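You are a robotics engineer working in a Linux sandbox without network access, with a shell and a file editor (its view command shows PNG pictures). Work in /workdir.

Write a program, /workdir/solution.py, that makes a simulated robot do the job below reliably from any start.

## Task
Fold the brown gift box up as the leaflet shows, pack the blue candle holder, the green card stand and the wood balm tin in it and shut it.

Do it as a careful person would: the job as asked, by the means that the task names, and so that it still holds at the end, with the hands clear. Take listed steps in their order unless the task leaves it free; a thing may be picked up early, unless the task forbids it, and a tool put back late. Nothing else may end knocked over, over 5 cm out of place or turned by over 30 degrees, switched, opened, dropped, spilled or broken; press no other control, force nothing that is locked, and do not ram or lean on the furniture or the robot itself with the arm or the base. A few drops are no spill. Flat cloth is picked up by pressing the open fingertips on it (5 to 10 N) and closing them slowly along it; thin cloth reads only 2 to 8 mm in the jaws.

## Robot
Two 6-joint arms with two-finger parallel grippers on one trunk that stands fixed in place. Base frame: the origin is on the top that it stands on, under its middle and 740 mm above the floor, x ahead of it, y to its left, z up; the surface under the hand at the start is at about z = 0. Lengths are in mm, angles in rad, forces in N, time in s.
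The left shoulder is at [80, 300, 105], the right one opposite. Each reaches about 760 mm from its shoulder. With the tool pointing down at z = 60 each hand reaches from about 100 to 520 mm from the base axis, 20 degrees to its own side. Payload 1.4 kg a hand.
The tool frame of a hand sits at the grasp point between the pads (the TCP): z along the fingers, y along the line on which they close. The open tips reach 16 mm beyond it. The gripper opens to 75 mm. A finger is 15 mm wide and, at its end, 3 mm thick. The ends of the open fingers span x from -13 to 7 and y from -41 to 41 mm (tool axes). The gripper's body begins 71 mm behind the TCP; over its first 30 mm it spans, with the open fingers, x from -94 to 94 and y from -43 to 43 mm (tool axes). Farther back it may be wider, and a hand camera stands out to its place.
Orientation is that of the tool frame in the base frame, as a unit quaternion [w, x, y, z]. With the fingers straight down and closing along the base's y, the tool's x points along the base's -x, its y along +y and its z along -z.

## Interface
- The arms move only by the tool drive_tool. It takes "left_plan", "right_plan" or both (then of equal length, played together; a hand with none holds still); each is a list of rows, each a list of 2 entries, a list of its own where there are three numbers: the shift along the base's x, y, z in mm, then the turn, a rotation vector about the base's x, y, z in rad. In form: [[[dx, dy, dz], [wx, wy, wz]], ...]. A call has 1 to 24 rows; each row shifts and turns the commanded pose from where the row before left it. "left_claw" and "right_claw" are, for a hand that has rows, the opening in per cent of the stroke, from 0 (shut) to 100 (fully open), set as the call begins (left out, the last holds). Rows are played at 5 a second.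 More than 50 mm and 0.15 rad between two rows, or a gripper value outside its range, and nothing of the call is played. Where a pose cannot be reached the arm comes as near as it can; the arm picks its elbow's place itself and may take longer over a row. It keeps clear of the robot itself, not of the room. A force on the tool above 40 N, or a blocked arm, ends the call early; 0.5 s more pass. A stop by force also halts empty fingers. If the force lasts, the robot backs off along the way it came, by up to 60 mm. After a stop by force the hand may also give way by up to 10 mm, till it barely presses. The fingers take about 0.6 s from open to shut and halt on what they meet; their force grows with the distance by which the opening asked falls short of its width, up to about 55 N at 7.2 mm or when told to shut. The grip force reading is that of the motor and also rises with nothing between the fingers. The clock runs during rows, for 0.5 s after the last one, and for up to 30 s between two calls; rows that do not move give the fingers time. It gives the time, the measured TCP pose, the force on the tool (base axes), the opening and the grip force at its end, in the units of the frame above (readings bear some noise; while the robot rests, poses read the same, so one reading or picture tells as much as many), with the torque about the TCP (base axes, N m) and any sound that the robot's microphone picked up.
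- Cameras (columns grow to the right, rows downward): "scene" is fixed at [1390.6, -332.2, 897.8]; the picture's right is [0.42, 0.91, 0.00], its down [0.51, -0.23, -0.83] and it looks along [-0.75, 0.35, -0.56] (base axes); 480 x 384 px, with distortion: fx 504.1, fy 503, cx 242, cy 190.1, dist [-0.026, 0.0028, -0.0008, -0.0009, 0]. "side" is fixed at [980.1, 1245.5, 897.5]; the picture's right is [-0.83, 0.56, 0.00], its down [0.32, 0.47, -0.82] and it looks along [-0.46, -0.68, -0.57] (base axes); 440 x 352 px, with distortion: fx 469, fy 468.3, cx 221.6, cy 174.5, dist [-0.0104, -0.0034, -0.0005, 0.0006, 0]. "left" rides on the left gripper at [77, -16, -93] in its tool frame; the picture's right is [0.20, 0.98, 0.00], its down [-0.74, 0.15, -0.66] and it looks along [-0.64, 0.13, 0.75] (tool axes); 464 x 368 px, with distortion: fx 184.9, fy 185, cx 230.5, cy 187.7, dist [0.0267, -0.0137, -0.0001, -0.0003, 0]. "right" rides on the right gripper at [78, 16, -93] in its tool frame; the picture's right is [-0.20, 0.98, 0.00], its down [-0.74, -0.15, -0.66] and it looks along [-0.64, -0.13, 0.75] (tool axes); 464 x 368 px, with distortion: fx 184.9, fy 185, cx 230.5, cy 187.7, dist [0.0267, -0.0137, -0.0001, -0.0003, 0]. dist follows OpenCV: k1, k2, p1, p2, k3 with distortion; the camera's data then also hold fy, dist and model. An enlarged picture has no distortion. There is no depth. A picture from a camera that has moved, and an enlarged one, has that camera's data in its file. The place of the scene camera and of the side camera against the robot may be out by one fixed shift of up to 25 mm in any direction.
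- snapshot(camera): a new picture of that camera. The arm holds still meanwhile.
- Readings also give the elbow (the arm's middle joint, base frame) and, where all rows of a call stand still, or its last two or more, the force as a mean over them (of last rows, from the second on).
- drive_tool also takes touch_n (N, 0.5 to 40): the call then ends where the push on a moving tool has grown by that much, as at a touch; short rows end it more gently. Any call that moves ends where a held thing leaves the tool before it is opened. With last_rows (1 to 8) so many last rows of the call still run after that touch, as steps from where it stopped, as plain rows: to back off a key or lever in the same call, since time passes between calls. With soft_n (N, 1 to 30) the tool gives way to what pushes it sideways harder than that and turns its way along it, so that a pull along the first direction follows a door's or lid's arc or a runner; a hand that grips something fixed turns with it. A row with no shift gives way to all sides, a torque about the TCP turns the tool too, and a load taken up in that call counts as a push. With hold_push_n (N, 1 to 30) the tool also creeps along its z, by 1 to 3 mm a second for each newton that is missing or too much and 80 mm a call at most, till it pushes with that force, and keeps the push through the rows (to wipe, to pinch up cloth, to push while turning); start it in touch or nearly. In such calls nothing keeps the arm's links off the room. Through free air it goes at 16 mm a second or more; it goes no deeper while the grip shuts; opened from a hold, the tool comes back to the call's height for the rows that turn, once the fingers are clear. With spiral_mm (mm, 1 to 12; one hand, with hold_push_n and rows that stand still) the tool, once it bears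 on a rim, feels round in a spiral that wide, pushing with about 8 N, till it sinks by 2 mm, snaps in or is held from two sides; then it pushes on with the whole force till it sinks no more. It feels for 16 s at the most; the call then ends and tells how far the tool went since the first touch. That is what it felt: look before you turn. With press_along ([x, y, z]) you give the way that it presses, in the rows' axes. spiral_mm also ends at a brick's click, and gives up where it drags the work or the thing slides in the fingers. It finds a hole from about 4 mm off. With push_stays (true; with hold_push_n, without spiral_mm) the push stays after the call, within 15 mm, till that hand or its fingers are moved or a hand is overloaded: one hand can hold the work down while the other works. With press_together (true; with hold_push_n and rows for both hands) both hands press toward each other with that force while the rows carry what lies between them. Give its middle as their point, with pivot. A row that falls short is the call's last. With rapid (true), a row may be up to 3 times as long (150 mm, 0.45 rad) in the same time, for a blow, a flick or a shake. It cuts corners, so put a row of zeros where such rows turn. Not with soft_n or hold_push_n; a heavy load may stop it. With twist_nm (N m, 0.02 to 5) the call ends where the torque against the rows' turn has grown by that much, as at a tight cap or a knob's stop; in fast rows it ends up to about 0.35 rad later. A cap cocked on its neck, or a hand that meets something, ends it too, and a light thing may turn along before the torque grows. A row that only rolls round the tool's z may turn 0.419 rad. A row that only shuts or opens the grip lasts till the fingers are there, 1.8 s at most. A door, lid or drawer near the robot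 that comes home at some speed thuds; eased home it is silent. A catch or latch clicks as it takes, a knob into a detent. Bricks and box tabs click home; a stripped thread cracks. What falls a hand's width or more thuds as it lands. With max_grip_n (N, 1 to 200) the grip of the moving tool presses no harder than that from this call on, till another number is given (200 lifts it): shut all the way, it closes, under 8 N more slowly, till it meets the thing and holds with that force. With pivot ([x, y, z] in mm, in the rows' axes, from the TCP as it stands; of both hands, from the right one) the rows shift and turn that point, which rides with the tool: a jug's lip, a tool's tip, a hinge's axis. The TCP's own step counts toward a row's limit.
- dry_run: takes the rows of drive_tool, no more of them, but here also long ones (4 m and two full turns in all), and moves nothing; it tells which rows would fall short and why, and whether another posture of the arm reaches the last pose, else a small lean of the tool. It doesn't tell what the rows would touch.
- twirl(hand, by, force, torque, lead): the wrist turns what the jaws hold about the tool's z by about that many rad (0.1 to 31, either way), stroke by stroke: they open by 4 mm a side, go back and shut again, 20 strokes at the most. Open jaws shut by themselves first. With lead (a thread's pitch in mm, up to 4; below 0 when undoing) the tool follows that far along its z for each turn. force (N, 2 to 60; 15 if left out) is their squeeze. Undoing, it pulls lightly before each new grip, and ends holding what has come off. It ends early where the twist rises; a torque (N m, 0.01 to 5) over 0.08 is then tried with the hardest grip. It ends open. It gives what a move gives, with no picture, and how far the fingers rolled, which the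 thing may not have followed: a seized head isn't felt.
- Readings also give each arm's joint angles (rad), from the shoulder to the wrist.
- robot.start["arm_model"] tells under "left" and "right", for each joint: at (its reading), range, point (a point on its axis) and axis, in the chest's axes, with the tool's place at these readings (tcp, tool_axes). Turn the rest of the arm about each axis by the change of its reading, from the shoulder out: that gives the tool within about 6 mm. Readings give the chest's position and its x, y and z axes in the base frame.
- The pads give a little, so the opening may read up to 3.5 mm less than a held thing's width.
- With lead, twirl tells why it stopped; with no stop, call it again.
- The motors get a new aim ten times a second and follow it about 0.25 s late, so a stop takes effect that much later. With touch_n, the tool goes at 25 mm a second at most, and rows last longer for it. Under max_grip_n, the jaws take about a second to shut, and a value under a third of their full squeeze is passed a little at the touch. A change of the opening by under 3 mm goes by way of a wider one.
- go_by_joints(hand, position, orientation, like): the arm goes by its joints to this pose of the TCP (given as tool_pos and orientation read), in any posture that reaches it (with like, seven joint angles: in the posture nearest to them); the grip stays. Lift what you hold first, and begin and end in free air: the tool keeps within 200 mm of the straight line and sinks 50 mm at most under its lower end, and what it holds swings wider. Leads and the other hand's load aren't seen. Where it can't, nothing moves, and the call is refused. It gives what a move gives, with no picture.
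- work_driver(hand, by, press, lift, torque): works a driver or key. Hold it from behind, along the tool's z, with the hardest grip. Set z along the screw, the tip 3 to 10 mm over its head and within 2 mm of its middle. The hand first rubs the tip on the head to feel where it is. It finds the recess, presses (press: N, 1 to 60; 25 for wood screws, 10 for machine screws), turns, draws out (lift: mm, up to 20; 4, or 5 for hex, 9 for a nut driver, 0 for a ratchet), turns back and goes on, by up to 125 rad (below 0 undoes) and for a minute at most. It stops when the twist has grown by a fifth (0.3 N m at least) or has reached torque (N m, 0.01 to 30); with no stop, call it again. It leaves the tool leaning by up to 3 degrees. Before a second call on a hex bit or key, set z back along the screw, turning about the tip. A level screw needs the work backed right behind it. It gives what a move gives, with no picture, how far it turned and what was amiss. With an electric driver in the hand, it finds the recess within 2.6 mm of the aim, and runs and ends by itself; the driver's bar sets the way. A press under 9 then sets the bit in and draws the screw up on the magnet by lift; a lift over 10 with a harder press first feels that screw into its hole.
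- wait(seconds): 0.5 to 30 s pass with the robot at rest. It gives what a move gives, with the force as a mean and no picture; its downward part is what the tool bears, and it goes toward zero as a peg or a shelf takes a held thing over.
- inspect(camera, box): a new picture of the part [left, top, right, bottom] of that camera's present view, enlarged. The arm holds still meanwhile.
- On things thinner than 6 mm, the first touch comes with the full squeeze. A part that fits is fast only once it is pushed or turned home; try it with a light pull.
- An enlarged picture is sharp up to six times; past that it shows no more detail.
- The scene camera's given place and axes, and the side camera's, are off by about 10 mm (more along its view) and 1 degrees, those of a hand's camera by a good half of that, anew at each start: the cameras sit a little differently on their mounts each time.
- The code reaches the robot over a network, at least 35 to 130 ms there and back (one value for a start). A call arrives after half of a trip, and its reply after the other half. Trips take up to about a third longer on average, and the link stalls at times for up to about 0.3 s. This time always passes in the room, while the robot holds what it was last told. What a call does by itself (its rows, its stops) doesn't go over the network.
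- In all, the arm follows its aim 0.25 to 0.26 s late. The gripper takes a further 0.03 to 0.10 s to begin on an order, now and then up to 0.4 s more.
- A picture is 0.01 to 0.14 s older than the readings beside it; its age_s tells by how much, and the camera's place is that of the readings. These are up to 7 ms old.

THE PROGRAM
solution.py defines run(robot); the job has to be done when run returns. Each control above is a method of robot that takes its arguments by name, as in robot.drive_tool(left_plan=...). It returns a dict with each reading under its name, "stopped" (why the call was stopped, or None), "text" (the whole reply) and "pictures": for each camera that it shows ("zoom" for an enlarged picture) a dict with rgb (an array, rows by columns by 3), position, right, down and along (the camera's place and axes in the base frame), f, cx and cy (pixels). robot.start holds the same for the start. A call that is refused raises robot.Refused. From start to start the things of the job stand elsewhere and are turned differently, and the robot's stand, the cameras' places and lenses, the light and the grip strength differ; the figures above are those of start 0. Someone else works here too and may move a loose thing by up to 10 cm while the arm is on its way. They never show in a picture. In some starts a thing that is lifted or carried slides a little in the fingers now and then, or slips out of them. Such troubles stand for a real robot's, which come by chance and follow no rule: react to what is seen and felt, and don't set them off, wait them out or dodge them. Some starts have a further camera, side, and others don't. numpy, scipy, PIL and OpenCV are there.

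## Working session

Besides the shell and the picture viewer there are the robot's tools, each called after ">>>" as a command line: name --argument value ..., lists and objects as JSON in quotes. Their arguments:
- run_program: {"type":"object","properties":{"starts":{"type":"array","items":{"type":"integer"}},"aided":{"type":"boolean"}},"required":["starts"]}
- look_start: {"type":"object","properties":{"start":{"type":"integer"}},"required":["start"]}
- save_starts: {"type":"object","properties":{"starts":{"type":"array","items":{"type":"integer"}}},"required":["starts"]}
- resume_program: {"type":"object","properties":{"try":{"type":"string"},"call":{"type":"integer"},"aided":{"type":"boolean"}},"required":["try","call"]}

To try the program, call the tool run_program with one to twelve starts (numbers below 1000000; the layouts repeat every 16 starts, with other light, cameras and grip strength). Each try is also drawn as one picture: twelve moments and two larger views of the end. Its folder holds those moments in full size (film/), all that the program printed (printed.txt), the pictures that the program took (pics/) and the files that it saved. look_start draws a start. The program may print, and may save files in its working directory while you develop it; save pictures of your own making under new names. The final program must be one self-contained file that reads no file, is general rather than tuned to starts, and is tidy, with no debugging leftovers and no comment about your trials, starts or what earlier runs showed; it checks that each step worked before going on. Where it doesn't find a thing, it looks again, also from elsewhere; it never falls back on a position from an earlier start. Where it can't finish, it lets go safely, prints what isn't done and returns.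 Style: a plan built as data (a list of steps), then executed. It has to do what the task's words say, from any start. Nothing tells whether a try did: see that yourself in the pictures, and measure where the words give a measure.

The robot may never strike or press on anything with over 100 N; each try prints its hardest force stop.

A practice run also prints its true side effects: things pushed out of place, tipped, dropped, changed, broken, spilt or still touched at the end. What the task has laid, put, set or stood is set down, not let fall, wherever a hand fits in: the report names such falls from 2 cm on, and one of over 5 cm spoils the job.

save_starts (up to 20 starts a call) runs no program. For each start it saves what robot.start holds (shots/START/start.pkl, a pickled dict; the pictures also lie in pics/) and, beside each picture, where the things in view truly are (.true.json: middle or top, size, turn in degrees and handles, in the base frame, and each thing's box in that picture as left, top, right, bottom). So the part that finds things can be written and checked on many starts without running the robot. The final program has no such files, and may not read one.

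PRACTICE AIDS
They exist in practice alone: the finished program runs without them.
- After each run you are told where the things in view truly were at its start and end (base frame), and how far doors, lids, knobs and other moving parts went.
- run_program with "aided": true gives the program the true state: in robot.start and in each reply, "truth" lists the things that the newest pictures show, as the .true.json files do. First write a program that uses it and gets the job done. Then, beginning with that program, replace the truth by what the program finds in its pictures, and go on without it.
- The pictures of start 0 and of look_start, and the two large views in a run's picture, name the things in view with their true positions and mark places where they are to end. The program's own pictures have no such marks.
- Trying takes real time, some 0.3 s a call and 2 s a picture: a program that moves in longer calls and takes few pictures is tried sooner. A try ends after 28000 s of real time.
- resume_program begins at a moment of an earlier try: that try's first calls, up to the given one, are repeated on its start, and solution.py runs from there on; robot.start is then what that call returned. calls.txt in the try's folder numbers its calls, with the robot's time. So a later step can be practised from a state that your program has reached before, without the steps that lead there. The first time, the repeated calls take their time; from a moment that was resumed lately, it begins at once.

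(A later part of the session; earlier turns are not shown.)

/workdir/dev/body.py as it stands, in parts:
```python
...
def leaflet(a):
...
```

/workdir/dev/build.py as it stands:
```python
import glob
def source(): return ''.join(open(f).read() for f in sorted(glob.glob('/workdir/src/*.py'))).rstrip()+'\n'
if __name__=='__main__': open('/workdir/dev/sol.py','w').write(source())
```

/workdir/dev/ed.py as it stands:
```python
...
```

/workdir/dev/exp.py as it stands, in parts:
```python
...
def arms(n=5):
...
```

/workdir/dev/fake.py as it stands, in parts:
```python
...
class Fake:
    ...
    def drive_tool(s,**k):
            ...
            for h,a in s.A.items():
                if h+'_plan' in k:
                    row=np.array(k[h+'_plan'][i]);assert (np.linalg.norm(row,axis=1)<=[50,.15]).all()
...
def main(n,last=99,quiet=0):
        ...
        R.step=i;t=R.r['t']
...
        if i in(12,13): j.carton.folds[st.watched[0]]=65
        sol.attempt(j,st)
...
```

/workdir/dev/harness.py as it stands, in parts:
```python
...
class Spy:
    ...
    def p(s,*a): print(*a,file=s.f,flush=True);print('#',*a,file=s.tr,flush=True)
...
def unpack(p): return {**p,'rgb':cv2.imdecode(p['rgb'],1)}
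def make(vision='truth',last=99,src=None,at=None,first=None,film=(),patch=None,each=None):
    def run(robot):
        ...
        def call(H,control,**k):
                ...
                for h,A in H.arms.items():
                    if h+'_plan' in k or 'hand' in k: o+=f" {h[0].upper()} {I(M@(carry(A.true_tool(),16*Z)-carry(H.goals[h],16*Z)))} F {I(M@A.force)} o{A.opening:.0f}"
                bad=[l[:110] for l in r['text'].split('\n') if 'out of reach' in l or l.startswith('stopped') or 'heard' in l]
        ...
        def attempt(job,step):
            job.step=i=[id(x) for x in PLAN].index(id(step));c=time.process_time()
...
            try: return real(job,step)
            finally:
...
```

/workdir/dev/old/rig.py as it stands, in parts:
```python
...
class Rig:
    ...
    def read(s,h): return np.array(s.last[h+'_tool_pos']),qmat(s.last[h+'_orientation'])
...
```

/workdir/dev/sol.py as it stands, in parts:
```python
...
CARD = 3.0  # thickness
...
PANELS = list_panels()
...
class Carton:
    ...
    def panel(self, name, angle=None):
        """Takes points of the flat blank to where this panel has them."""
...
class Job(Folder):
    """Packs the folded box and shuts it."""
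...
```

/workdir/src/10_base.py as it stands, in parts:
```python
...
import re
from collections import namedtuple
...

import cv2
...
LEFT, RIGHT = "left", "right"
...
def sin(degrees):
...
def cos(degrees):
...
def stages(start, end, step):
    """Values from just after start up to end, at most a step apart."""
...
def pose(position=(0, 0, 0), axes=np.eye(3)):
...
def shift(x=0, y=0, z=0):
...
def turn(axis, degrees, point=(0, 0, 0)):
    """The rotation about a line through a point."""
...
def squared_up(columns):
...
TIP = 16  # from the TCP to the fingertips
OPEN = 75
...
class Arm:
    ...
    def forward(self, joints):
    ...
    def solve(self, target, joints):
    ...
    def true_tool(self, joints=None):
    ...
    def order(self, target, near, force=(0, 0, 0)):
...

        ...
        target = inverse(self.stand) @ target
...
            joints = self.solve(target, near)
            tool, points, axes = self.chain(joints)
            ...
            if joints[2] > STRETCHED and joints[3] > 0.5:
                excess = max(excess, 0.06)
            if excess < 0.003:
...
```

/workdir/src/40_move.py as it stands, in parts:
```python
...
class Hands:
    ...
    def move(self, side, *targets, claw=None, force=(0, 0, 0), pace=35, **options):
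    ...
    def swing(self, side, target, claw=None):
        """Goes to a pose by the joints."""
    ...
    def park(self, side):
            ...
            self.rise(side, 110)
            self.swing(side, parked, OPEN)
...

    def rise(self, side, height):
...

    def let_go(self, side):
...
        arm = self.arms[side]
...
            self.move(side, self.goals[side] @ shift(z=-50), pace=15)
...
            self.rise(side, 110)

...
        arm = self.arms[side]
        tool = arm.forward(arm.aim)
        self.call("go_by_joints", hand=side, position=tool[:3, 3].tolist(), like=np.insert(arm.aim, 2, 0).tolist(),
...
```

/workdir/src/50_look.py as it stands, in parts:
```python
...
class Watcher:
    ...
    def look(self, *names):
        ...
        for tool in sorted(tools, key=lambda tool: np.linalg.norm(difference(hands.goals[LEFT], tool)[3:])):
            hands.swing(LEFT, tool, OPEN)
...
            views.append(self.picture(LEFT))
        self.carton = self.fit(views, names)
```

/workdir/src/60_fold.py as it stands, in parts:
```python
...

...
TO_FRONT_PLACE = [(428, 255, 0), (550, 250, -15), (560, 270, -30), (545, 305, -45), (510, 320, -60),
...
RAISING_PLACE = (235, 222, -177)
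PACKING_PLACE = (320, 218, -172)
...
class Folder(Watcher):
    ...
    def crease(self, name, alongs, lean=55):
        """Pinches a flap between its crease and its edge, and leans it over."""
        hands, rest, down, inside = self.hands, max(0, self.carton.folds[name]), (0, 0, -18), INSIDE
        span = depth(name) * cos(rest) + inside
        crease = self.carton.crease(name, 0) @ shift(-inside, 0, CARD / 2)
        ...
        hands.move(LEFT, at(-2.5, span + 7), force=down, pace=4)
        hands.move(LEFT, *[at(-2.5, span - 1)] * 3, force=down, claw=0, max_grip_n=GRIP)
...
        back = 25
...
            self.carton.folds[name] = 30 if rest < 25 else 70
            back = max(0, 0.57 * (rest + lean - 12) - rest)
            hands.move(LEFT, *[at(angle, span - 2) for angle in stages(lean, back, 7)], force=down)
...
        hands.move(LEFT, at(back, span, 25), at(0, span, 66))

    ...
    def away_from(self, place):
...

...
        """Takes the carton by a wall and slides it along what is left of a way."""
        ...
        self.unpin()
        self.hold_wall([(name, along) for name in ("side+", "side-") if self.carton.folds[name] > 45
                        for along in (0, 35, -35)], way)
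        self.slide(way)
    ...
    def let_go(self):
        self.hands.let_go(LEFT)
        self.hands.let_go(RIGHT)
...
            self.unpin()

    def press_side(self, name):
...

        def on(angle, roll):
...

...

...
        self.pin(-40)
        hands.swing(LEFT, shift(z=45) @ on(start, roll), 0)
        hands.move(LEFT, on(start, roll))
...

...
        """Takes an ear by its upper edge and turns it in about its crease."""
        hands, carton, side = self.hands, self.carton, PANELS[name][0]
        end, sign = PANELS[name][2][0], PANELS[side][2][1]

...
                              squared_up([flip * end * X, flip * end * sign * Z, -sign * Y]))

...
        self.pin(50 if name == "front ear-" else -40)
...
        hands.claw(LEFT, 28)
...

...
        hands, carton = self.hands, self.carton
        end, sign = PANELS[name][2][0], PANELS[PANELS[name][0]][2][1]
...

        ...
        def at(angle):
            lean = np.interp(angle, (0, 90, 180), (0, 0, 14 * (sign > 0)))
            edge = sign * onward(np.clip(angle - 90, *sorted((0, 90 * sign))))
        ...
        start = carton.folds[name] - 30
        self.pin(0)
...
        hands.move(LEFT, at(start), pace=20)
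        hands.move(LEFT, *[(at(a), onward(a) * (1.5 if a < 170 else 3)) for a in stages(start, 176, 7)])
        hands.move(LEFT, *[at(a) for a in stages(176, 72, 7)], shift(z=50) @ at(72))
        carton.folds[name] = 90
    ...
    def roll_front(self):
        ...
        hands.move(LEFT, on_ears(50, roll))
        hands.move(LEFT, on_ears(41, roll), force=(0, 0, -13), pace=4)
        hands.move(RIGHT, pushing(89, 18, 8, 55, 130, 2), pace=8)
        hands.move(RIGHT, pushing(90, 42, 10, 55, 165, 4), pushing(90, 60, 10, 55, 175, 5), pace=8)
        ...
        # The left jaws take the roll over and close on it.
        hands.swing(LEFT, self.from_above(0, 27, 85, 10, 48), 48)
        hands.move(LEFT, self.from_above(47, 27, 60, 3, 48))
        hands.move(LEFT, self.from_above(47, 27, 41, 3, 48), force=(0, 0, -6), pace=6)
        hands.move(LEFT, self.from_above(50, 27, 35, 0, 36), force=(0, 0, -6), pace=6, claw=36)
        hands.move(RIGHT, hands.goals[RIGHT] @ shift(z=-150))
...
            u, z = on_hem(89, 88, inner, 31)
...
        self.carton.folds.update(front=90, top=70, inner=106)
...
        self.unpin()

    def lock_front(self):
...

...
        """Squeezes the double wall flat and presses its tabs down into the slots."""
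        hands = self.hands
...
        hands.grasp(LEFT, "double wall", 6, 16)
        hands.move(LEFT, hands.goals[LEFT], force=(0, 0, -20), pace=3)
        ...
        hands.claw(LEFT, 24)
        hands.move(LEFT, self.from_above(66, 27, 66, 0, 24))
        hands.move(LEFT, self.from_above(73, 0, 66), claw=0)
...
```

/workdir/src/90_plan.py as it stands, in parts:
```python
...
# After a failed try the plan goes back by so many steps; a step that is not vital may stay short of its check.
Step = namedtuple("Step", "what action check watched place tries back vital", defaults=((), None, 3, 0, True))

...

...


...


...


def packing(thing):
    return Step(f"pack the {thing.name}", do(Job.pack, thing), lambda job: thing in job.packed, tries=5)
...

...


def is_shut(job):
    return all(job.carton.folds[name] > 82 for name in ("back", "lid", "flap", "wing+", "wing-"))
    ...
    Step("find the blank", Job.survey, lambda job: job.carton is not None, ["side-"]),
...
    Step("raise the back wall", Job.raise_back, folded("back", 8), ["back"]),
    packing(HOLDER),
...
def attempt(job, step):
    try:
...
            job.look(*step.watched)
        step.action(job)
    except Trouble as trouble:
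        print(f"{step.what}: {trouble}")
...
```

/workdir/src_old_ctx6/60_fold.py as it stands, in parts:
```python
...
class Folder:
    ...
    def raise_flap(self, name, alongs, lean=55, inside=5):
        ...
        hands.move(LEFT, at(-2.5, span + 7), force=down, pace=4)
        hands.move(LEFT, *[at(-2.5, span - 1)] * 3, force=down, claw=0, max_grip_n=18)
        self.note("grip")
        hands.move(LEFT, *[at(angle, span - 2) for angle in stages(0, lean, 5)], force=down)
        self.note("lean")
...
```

```bash
cd /workdir
python3 - <<'E'
def sub(f,*pairs):
    s=open('/workdir/src/'+f).read()
    for a,b in zip(pairs[::2],pairs[1::2]):
        if isinstance(a,tuple): i=s.index(a[0]);j=s.index(a[1],i);s=s[:i]+b+s[j:]
        else: assert a in s,a; s=s.replace(a,b)
    open('/workdir/src/'+f,'w').write(s)
import inspect
open('/workdir/dev/ed.py','w').write('''def sub(f,*pairs):
    f='/workdir/'+(f if '/' in f else 'src/'+f);s=open(f).read()
    for a,b in zip(pairs[::2],pairs[1::2]):
        if isinstance(a,tuple): i=s.index(a[0]);j=s.index(a[1],i) if a[1] else len(s);s=s[:i]+b+s[j:]
        else: assert a in s,a; s=s.replace(a,b)
    open(f,'w').write(s)
''')
sub('10_base.py','for _ in range(12):\n            joints = self.solve(target, near)','for _ in range(25):\n            joints = self.solve(target, near)','max(excess, 0.04)','max(excess, 0.06)',
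 'from collections import namedtuple\n','from collections import namedtuple\nfrom contextlib import suppress\n')
sub('40_move.py',('    def let_go(self','        tool = arm.forward(arm.aim)'),'''    def let_go(self, side):
        """Frees a hand from whatever it touches, as far as it can."""
        arm = self.arms[side]
        with suppress(Trouble):
            self.move(side, shift(z=6) @ arm.true_tool())
            self.move(side, shift(z=6) @ self.goals[side], claw=(arm.opening + 22) * (arm.opening > 1), max_grip_n=200)
            self.move(side, self.goals[side] @ shift(z=-50), pace=15)
        with suppress(Trouble):
            self.rise(side, 110)

    def align(self, side):
        """Rows are relative and their sum drifts near the joints' ends; this sets the aim anew, in free air."""
        arm = self.arms[side]
''','''            self.swing(side, parked, OPEN)
''','''            self.swing(side, parked, OPEN)
            self.align(side)
''')
sub('50_look.py','''            hands.swing(LEFT, tool, OPEN)
''','''            hands.swing(LEFT, tool, OPEN)
            if not views:
                hands.align(LEFT)
''')
sub('60_fold.py','(0, 0, -18), 5\n','(0, 0, -18), INSIDE\n','max_grip_n=18','max_grip_n=GRIP','RAISING_PLACE = ','INSIDE, GRIP = 5, 18\nRAISING_PLACE = ',
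('        hands.move(LEFT, *[at(angle, span - 2) for angle in stages(0, lean','        hands.move(LEFT, at(back, span, 25)'),
'''        hands.move(LEFT, *[at(angle, span - 2) for angle in stages(0, 25, 4)], force=down)
        back = 25
        if rest > 20 or hands.arms[LEFT].opening > depth(name) - 14:
            hands.move(LEFT, *[at(angle, span - 2) for angle in stages(25, lean, 5)], force=down)
            self.carton.folds[name] = 30 if rest < 25 else 70
            back = max(0, 0.57 * (rest + lean - 12) - rest)
            hands.move(LEFT, *[at(angle, span - 2) for angle in stages(lean, back, 7)], force=down)
        hands.move(LEFT, at(back, span, 2))
        hands.move(LEFT, at(back, span, 4), claw=span + 14, max_grip_n=200)
''',
'''        self.hands.let_go(RIGHT)
        self.unpin()
''','''        self.hands.let_go(RIGHT)
        with suppress(Trouble):
            self.hands.park(LEFT)
        with suppress(Trouble):
            self.unpin()
''',
'def bring(self, way, *walls):','def bring(self, way):',
'''[(name, along) for name in walls for along in (0, 35, -35)], way)''','''[(name, along) for name in ("side+", "side-") if self.carton.folds[name] > 45
                        for along in (0, 35, -35)], way)''',
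'off - 3.3 * (name == "front")','off',
('        def on(angle, roll):','    def turn_ear('),'''        def on(angle, roll):
            face = crease @ turn(Y, -angle) @ shift(44, 0, -CARD / 2) @ turn(Y, angle)
            return tips(face, np.interp(angle, (110, 140), (90, 105)), 0, 3, roll)

        def pressing(angle, force):
            slant = np.interp(angle, (90, 130, 140), (-70, -15, 12))
            return on(angle, roll), crease[:3, :3] @ [sin(slant), 0, -cos(slant)] * force

        roll, = self.easiest([(90,), (-90,)], lambda r: [on(60, r), on(155, r)])
        start, force = min(55, self.carton.folds[name] - 20), 14
        self.pin(-40)
        hands.swing(LEFT, shift(z=45) @ on(start, roll), 0)
        hands.move(LEFT, on(start, roll))
        hands.move(LEFT, *[pressing(a, max(0, a - 70) / 15) for a in stages(start, 140, 7)], pressing(146, force))
        for angle in (150, 154, 156, 157):
            force += np.clip(0.8 * (33 - np.linalg.norm(hands.arms[LEFT].force)) - 1, -4, 4)
            hands.move(LEFT, *[pressing(angle, force)] * 2)
        hands.move(LEFT, *[pressing(a, max(0, a - 90) / 20) for a in stages(157, 78, 6)], shift(z=30) @ on(70, roll))
        self.carton.folds[name] = 87

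    def turn_ear(self, name, goal=166):
        """Takes an ear by its upper edge and turns it in about its crease."""
        hands, carton, side = self.hands, self.carton, PANELS[name][0]
        end, sign = PANELS[name][2][0], PANELS[side][2][1]

        def at(angle, flip, upright=91, up=0, off=0):
            ear = carton.folded({side: upright}).panel(name, angle)
            return ear @ pose([end * (118 + 6 * flip), sign * (116 + TIP + up), CARD / 2 - off],
                              squared_up([flip * end * X, flip * end * sign * Z, -sign * Y]))

        start, flip = self.easiest([(max(a, carton.folds[name]), f) for a in (-10, 0, 10, 20) for f in (-1, 1)],
                                   lambda a, f: [at(angle, f) for angle in (a, 90, goal)])
        gap, upright = depth(name) * sin(start - carton.folds[name]), (carton.folds[side] + 90) / 2
        self.pin(50 if name == "front ear-" else -40)
        hands.swing(LEFT, at(start, flip, upright, 38, 0.7 * gap), 28 + gap)
        hands.move(LEFT, at(start, flip, upright, 0, 0.7 * gap), pace=15)
        hands.move(LEFT, at(start, flip), claw=0, pace=6)
        hands.grasp(LEFT, "ear", 0.8, 6)
        hands.move(LEFT, *[at(angle, flip) for angle in stages(start, goal, 7.3)])
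        hands.move(LEFT, *[at(angle, flip) for angle in stages(goal, 95, 7.3)])
        hands.claw(LEFT, 28)
        hands.move(LEFT, at(90, flip, up=45))
        carton.folds[name] = 85

''',
'    def turn_ear(self, name):','    def sweep_ear(self, name):',
'"""Sweeps an ear round against its side; low down, so that the side stays as it is."""','"""Sweeps a back ear round against its side with the fingertips."""',
'hinge = carton.at(*PANELS[name][1], 9)','hinge = carton.at(*PANELS[name][1], 25)',
'(5, 0, 20) if sign > 0 else (10, 0, 5))','(0, 0, 14 * (sign > 0)))',
'''        self.pin(50 if name == "front ear-" else -40)
        hands.swing(LEFT, shift(z=62) @ at(start), 0)''','''        self.pin(0)
        hands.swing(LEFT, shift(z=50) @ at(start), 0)''','shift(z=62) @ at(72)','shift(z=50) @ at(72)',
'force=(0, 0, -20), pace=4)\n        hands.move(RIGHT, pushing(89, 18','force=(0, 0, -13), pace=4)\n        hands.move(RIGHT, pushing(89, 18',
('        for inner in (50, 60, 70, 80):','        hands.grasp(LEFT, "double wall"'),'''        for inner in (50, 60):
            u, z = on_hem(89, 88, inner, 31)
            hands.move(LEFT, self.from_above(u, 27, z, 0, 85 - u), claw=85 - u, force=(0, 0, -4), pace=6)
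        self.carton.folds.update(front=90, top=70, inner=106)
        self.drive_tabs()
        self.unpin()

    def lock_front(self):
        self.hands.swing(LEFT, self.from_above(44, 27, 70, 0, 46), 46)
        self.hands.move(LEFT, self.from_above(44, 27, 25, 0, 46), pace=10)
        self.drive_tabs()

    def drive_tabs(self):
        """Squeezes the double wall flat and presses its tabs down into the slots."""
        hands = self.hands
        hands.move(LEFT, self.from_above(54, 27, 8, 0, 31), claw=31, force=(0, 0, -2), pace=5)
        hands.move(LEFT, self.from_above(73, 27, 8, 0, 10), claw=0, pace=4)
''',
'self.from_above(66, 25, 66, 0, 24)','self.from_above(66, 27, 66, 0, 24)',', 36, 85, 10, 48',', 27, 85, 10, 48','47, 36, ','47, 27, ','50, 36, 35','50, 27, 35')
sub('90_plan.py','"what action check watched tries back vital", defaults=((), 3, 0, True))','"what action check watched place tries back vital", defaults=((), None, 3, 0, True))',
('def creasing(','def packing('),'''def creasing(what, name, place, *alongs):
    return Step(f"crease {what}", do(Job.crease, name, alongs), folded(name, 50), [name], place, tries=8)


def bending(what, method, name, least):
    return Step(what, do(method, name), folded(name, least), [name], FRONT_PLACE, tries=2, vital=False)


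''',
('    creasing("the first side"','    Step("raise the back'),'''    creasing("the first side", "side-", None, 0, -25, -45),
    Step("turn the front to the right hand", do(Job.bring, TO_FRONT_PLACE), lies_at(FRONT_PLACE)),
    creasing("the second side", "side+", FRONT_PLACE, 0),
    bending("stand the first side up", Job.press_side, "side-", 84),
    bending("stand the second side up", Job.press_side, "side+", 84),
    bending("turn the second back ear in", Job.turn_ear, "back ear+", 70),
    bending("turn the second front ear in", Job.turn_ear, "front ear+", 70),
    bending("turn the first back ear in", Job.turn_ear, "back ear-", 70),
    bending("turn the first front ear in", Job.turn_ear, "front ear-", 70),
    Step("roll the front wall over the ears", Job.roll_front, is_rolled, ["front", "inner"], FRONT_PLACE, back=4),
    Step("press the tabs into the slots", Job.lock_front, is_locked, ["inner"], FRONT_PLACE, back=1),
    bending("square the second back ear", Job.sweep_ear, "back ear+", 84),
    bending("square the first back ear", Job.sweep_ear, "back ear-", 84),
    Step("turn the lid to the left hand", do(Job.bring, TO_LID_PLACE), lies_at(LID_PLACE), ["wing+"]),
    creasing("the first wing", "wing+", LID_PLACE, -14),
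    creasing("the second wing", "wing-", LID_PLACE, 14),
    creasing("the flap", "flap", LID_PLACE, 0),
''',
'def lies_at(place, within):\n    return lambda job: job.away_from(place) < within','def lies_at(place):\n    return lambda job: job.away_from(place) < 24',
'def is_shut(','def is_locked(job):\n    return job.hands.clicks >= 2\n\n\ndef is_shut(',
'        step.action(job)\n','''        if step.place and not lies_at(step.place)(job):
            job.bring([step.place])
            job.look(*step.watched)
        step.action(job)
''')
sub('60_fold.py',('# Places (x','INSIDE,'),'''# Places (x, y, heading) where the hands reach each part of the work, and ways there that clear the tray and the leaflet.
FRONT_PLACE = (368, 325, -103)
TO_FRONT_PLACE = [(428, 255, 0), (550, 250, -15), (560, 270, -30), (545, 305, -45), (510, 320, -60),
                  (420, 320, -90), FRONT_PLACE]
LID_PLACE = (240, 228, -145)
TO_LID_PLACE = [(330, 240, -120), LID_PLACE]
''')
sub('../dev/harness.py',"c=time.process_time()\n","c=time.process_time()\n            if each: each(job,step,g)\n","patch=None):","patch=None,each=None):","if h+'_plan' in k:","if h+'_plan' in k or 'hand' in k:")
sub('../dev/fake.py',"if i in(12,13):","if i in(2,4): j.carton.folds['side-' if i==2 else 'side+']=70\n        if i in(12,13):")
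E
cat > solution.py <<'E'
import sys; sys.path.insert(0,'/workdir/dev')
from harness import *
import random
def each(job,step,g):
    sol.INSIDE,sol.GRIP=5,18
    if 'crease' in step.what and job.carton.folds[step.watched[0]]<3:
        sol.INSIDE,sol.GRIP=[(2,18),(2,30),(5,30),(8,30),(3,12),(8,18)][(job.step+int(os.getcwd().split('start')[1]))%6];g.p('  try',sol.INSIDE,sol.GRIP)
run=make(each=each)
E
python3 dev/build.py; python3 dev/fake.py 5 99 1 | grep -v '^22'
```

```text
9 turn_ear:925 gap 30 finger body
10 roll_front:1002 gap 13 body body
10 roll_front:1003 gap -1 body body
10 roll_front:1004 gap -7 body body
10 roll_front:1005 gap 15 body body
12 sweep_ear:948 swing:628 left room 2 z 90 [ 84.  90. -27.]
16 look:728 swing:628 leaflet 27 stalk
17 crease:786 swing:628 left room -2 z 83 [ 82.  89. -64.]
18 raise_back:1051 slide:830 left room -1 z 31 [ 84.  74. -11.]
18 raise_back:1052 leaflet 28 wrist
18 raise_back:1053 leaflet 29 wrist

 5 704 s 440 calls 80 pictures
```

```bash
cd /workdir && ls src dev && wc -l src/*.py && cat solution.py
```

```text
dev:
__pycache__
body.py
build.py
draw.py
ed.py
exp.py
fake.py
film.py
harness.py
mont.py
old
sol.py
sol_old.py
spy.py

src:
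10_base.py
20_carton.py
30_see.py
32_match.py
40_move.py
50_look.py
60_fold.py
70_pack.py
90_plan.py
  222 src/10_base.py
  126 src/20_carton.py
   24 src/30_see.py
  164 src/32_match.py
  136 src/40_move.py
   62 src/50_look.py
  325 src/60_fold.py
  128 src/70_pack.py
  102 src/90_plan.py
 1289 total
import sys; sys.path.insert(0,'/workdir/dev')
from harness import *
import random
def each(job,step,g):
    sol.INSIDE,sol.GRIP=5,18
    if 'crease' in step.what and job.carton.folds[step.watched[0]]<3:
        sol.INSIDE,sol.GRIP=[(2,18),(2,30),(5,30),(8,30),(3,12),(8,18)][(job.step+int(os.getcwd().split('start')[1]))%6];g.p('  try',sol.INSIDE,sol.GRIP)
run=make(each=each)
```

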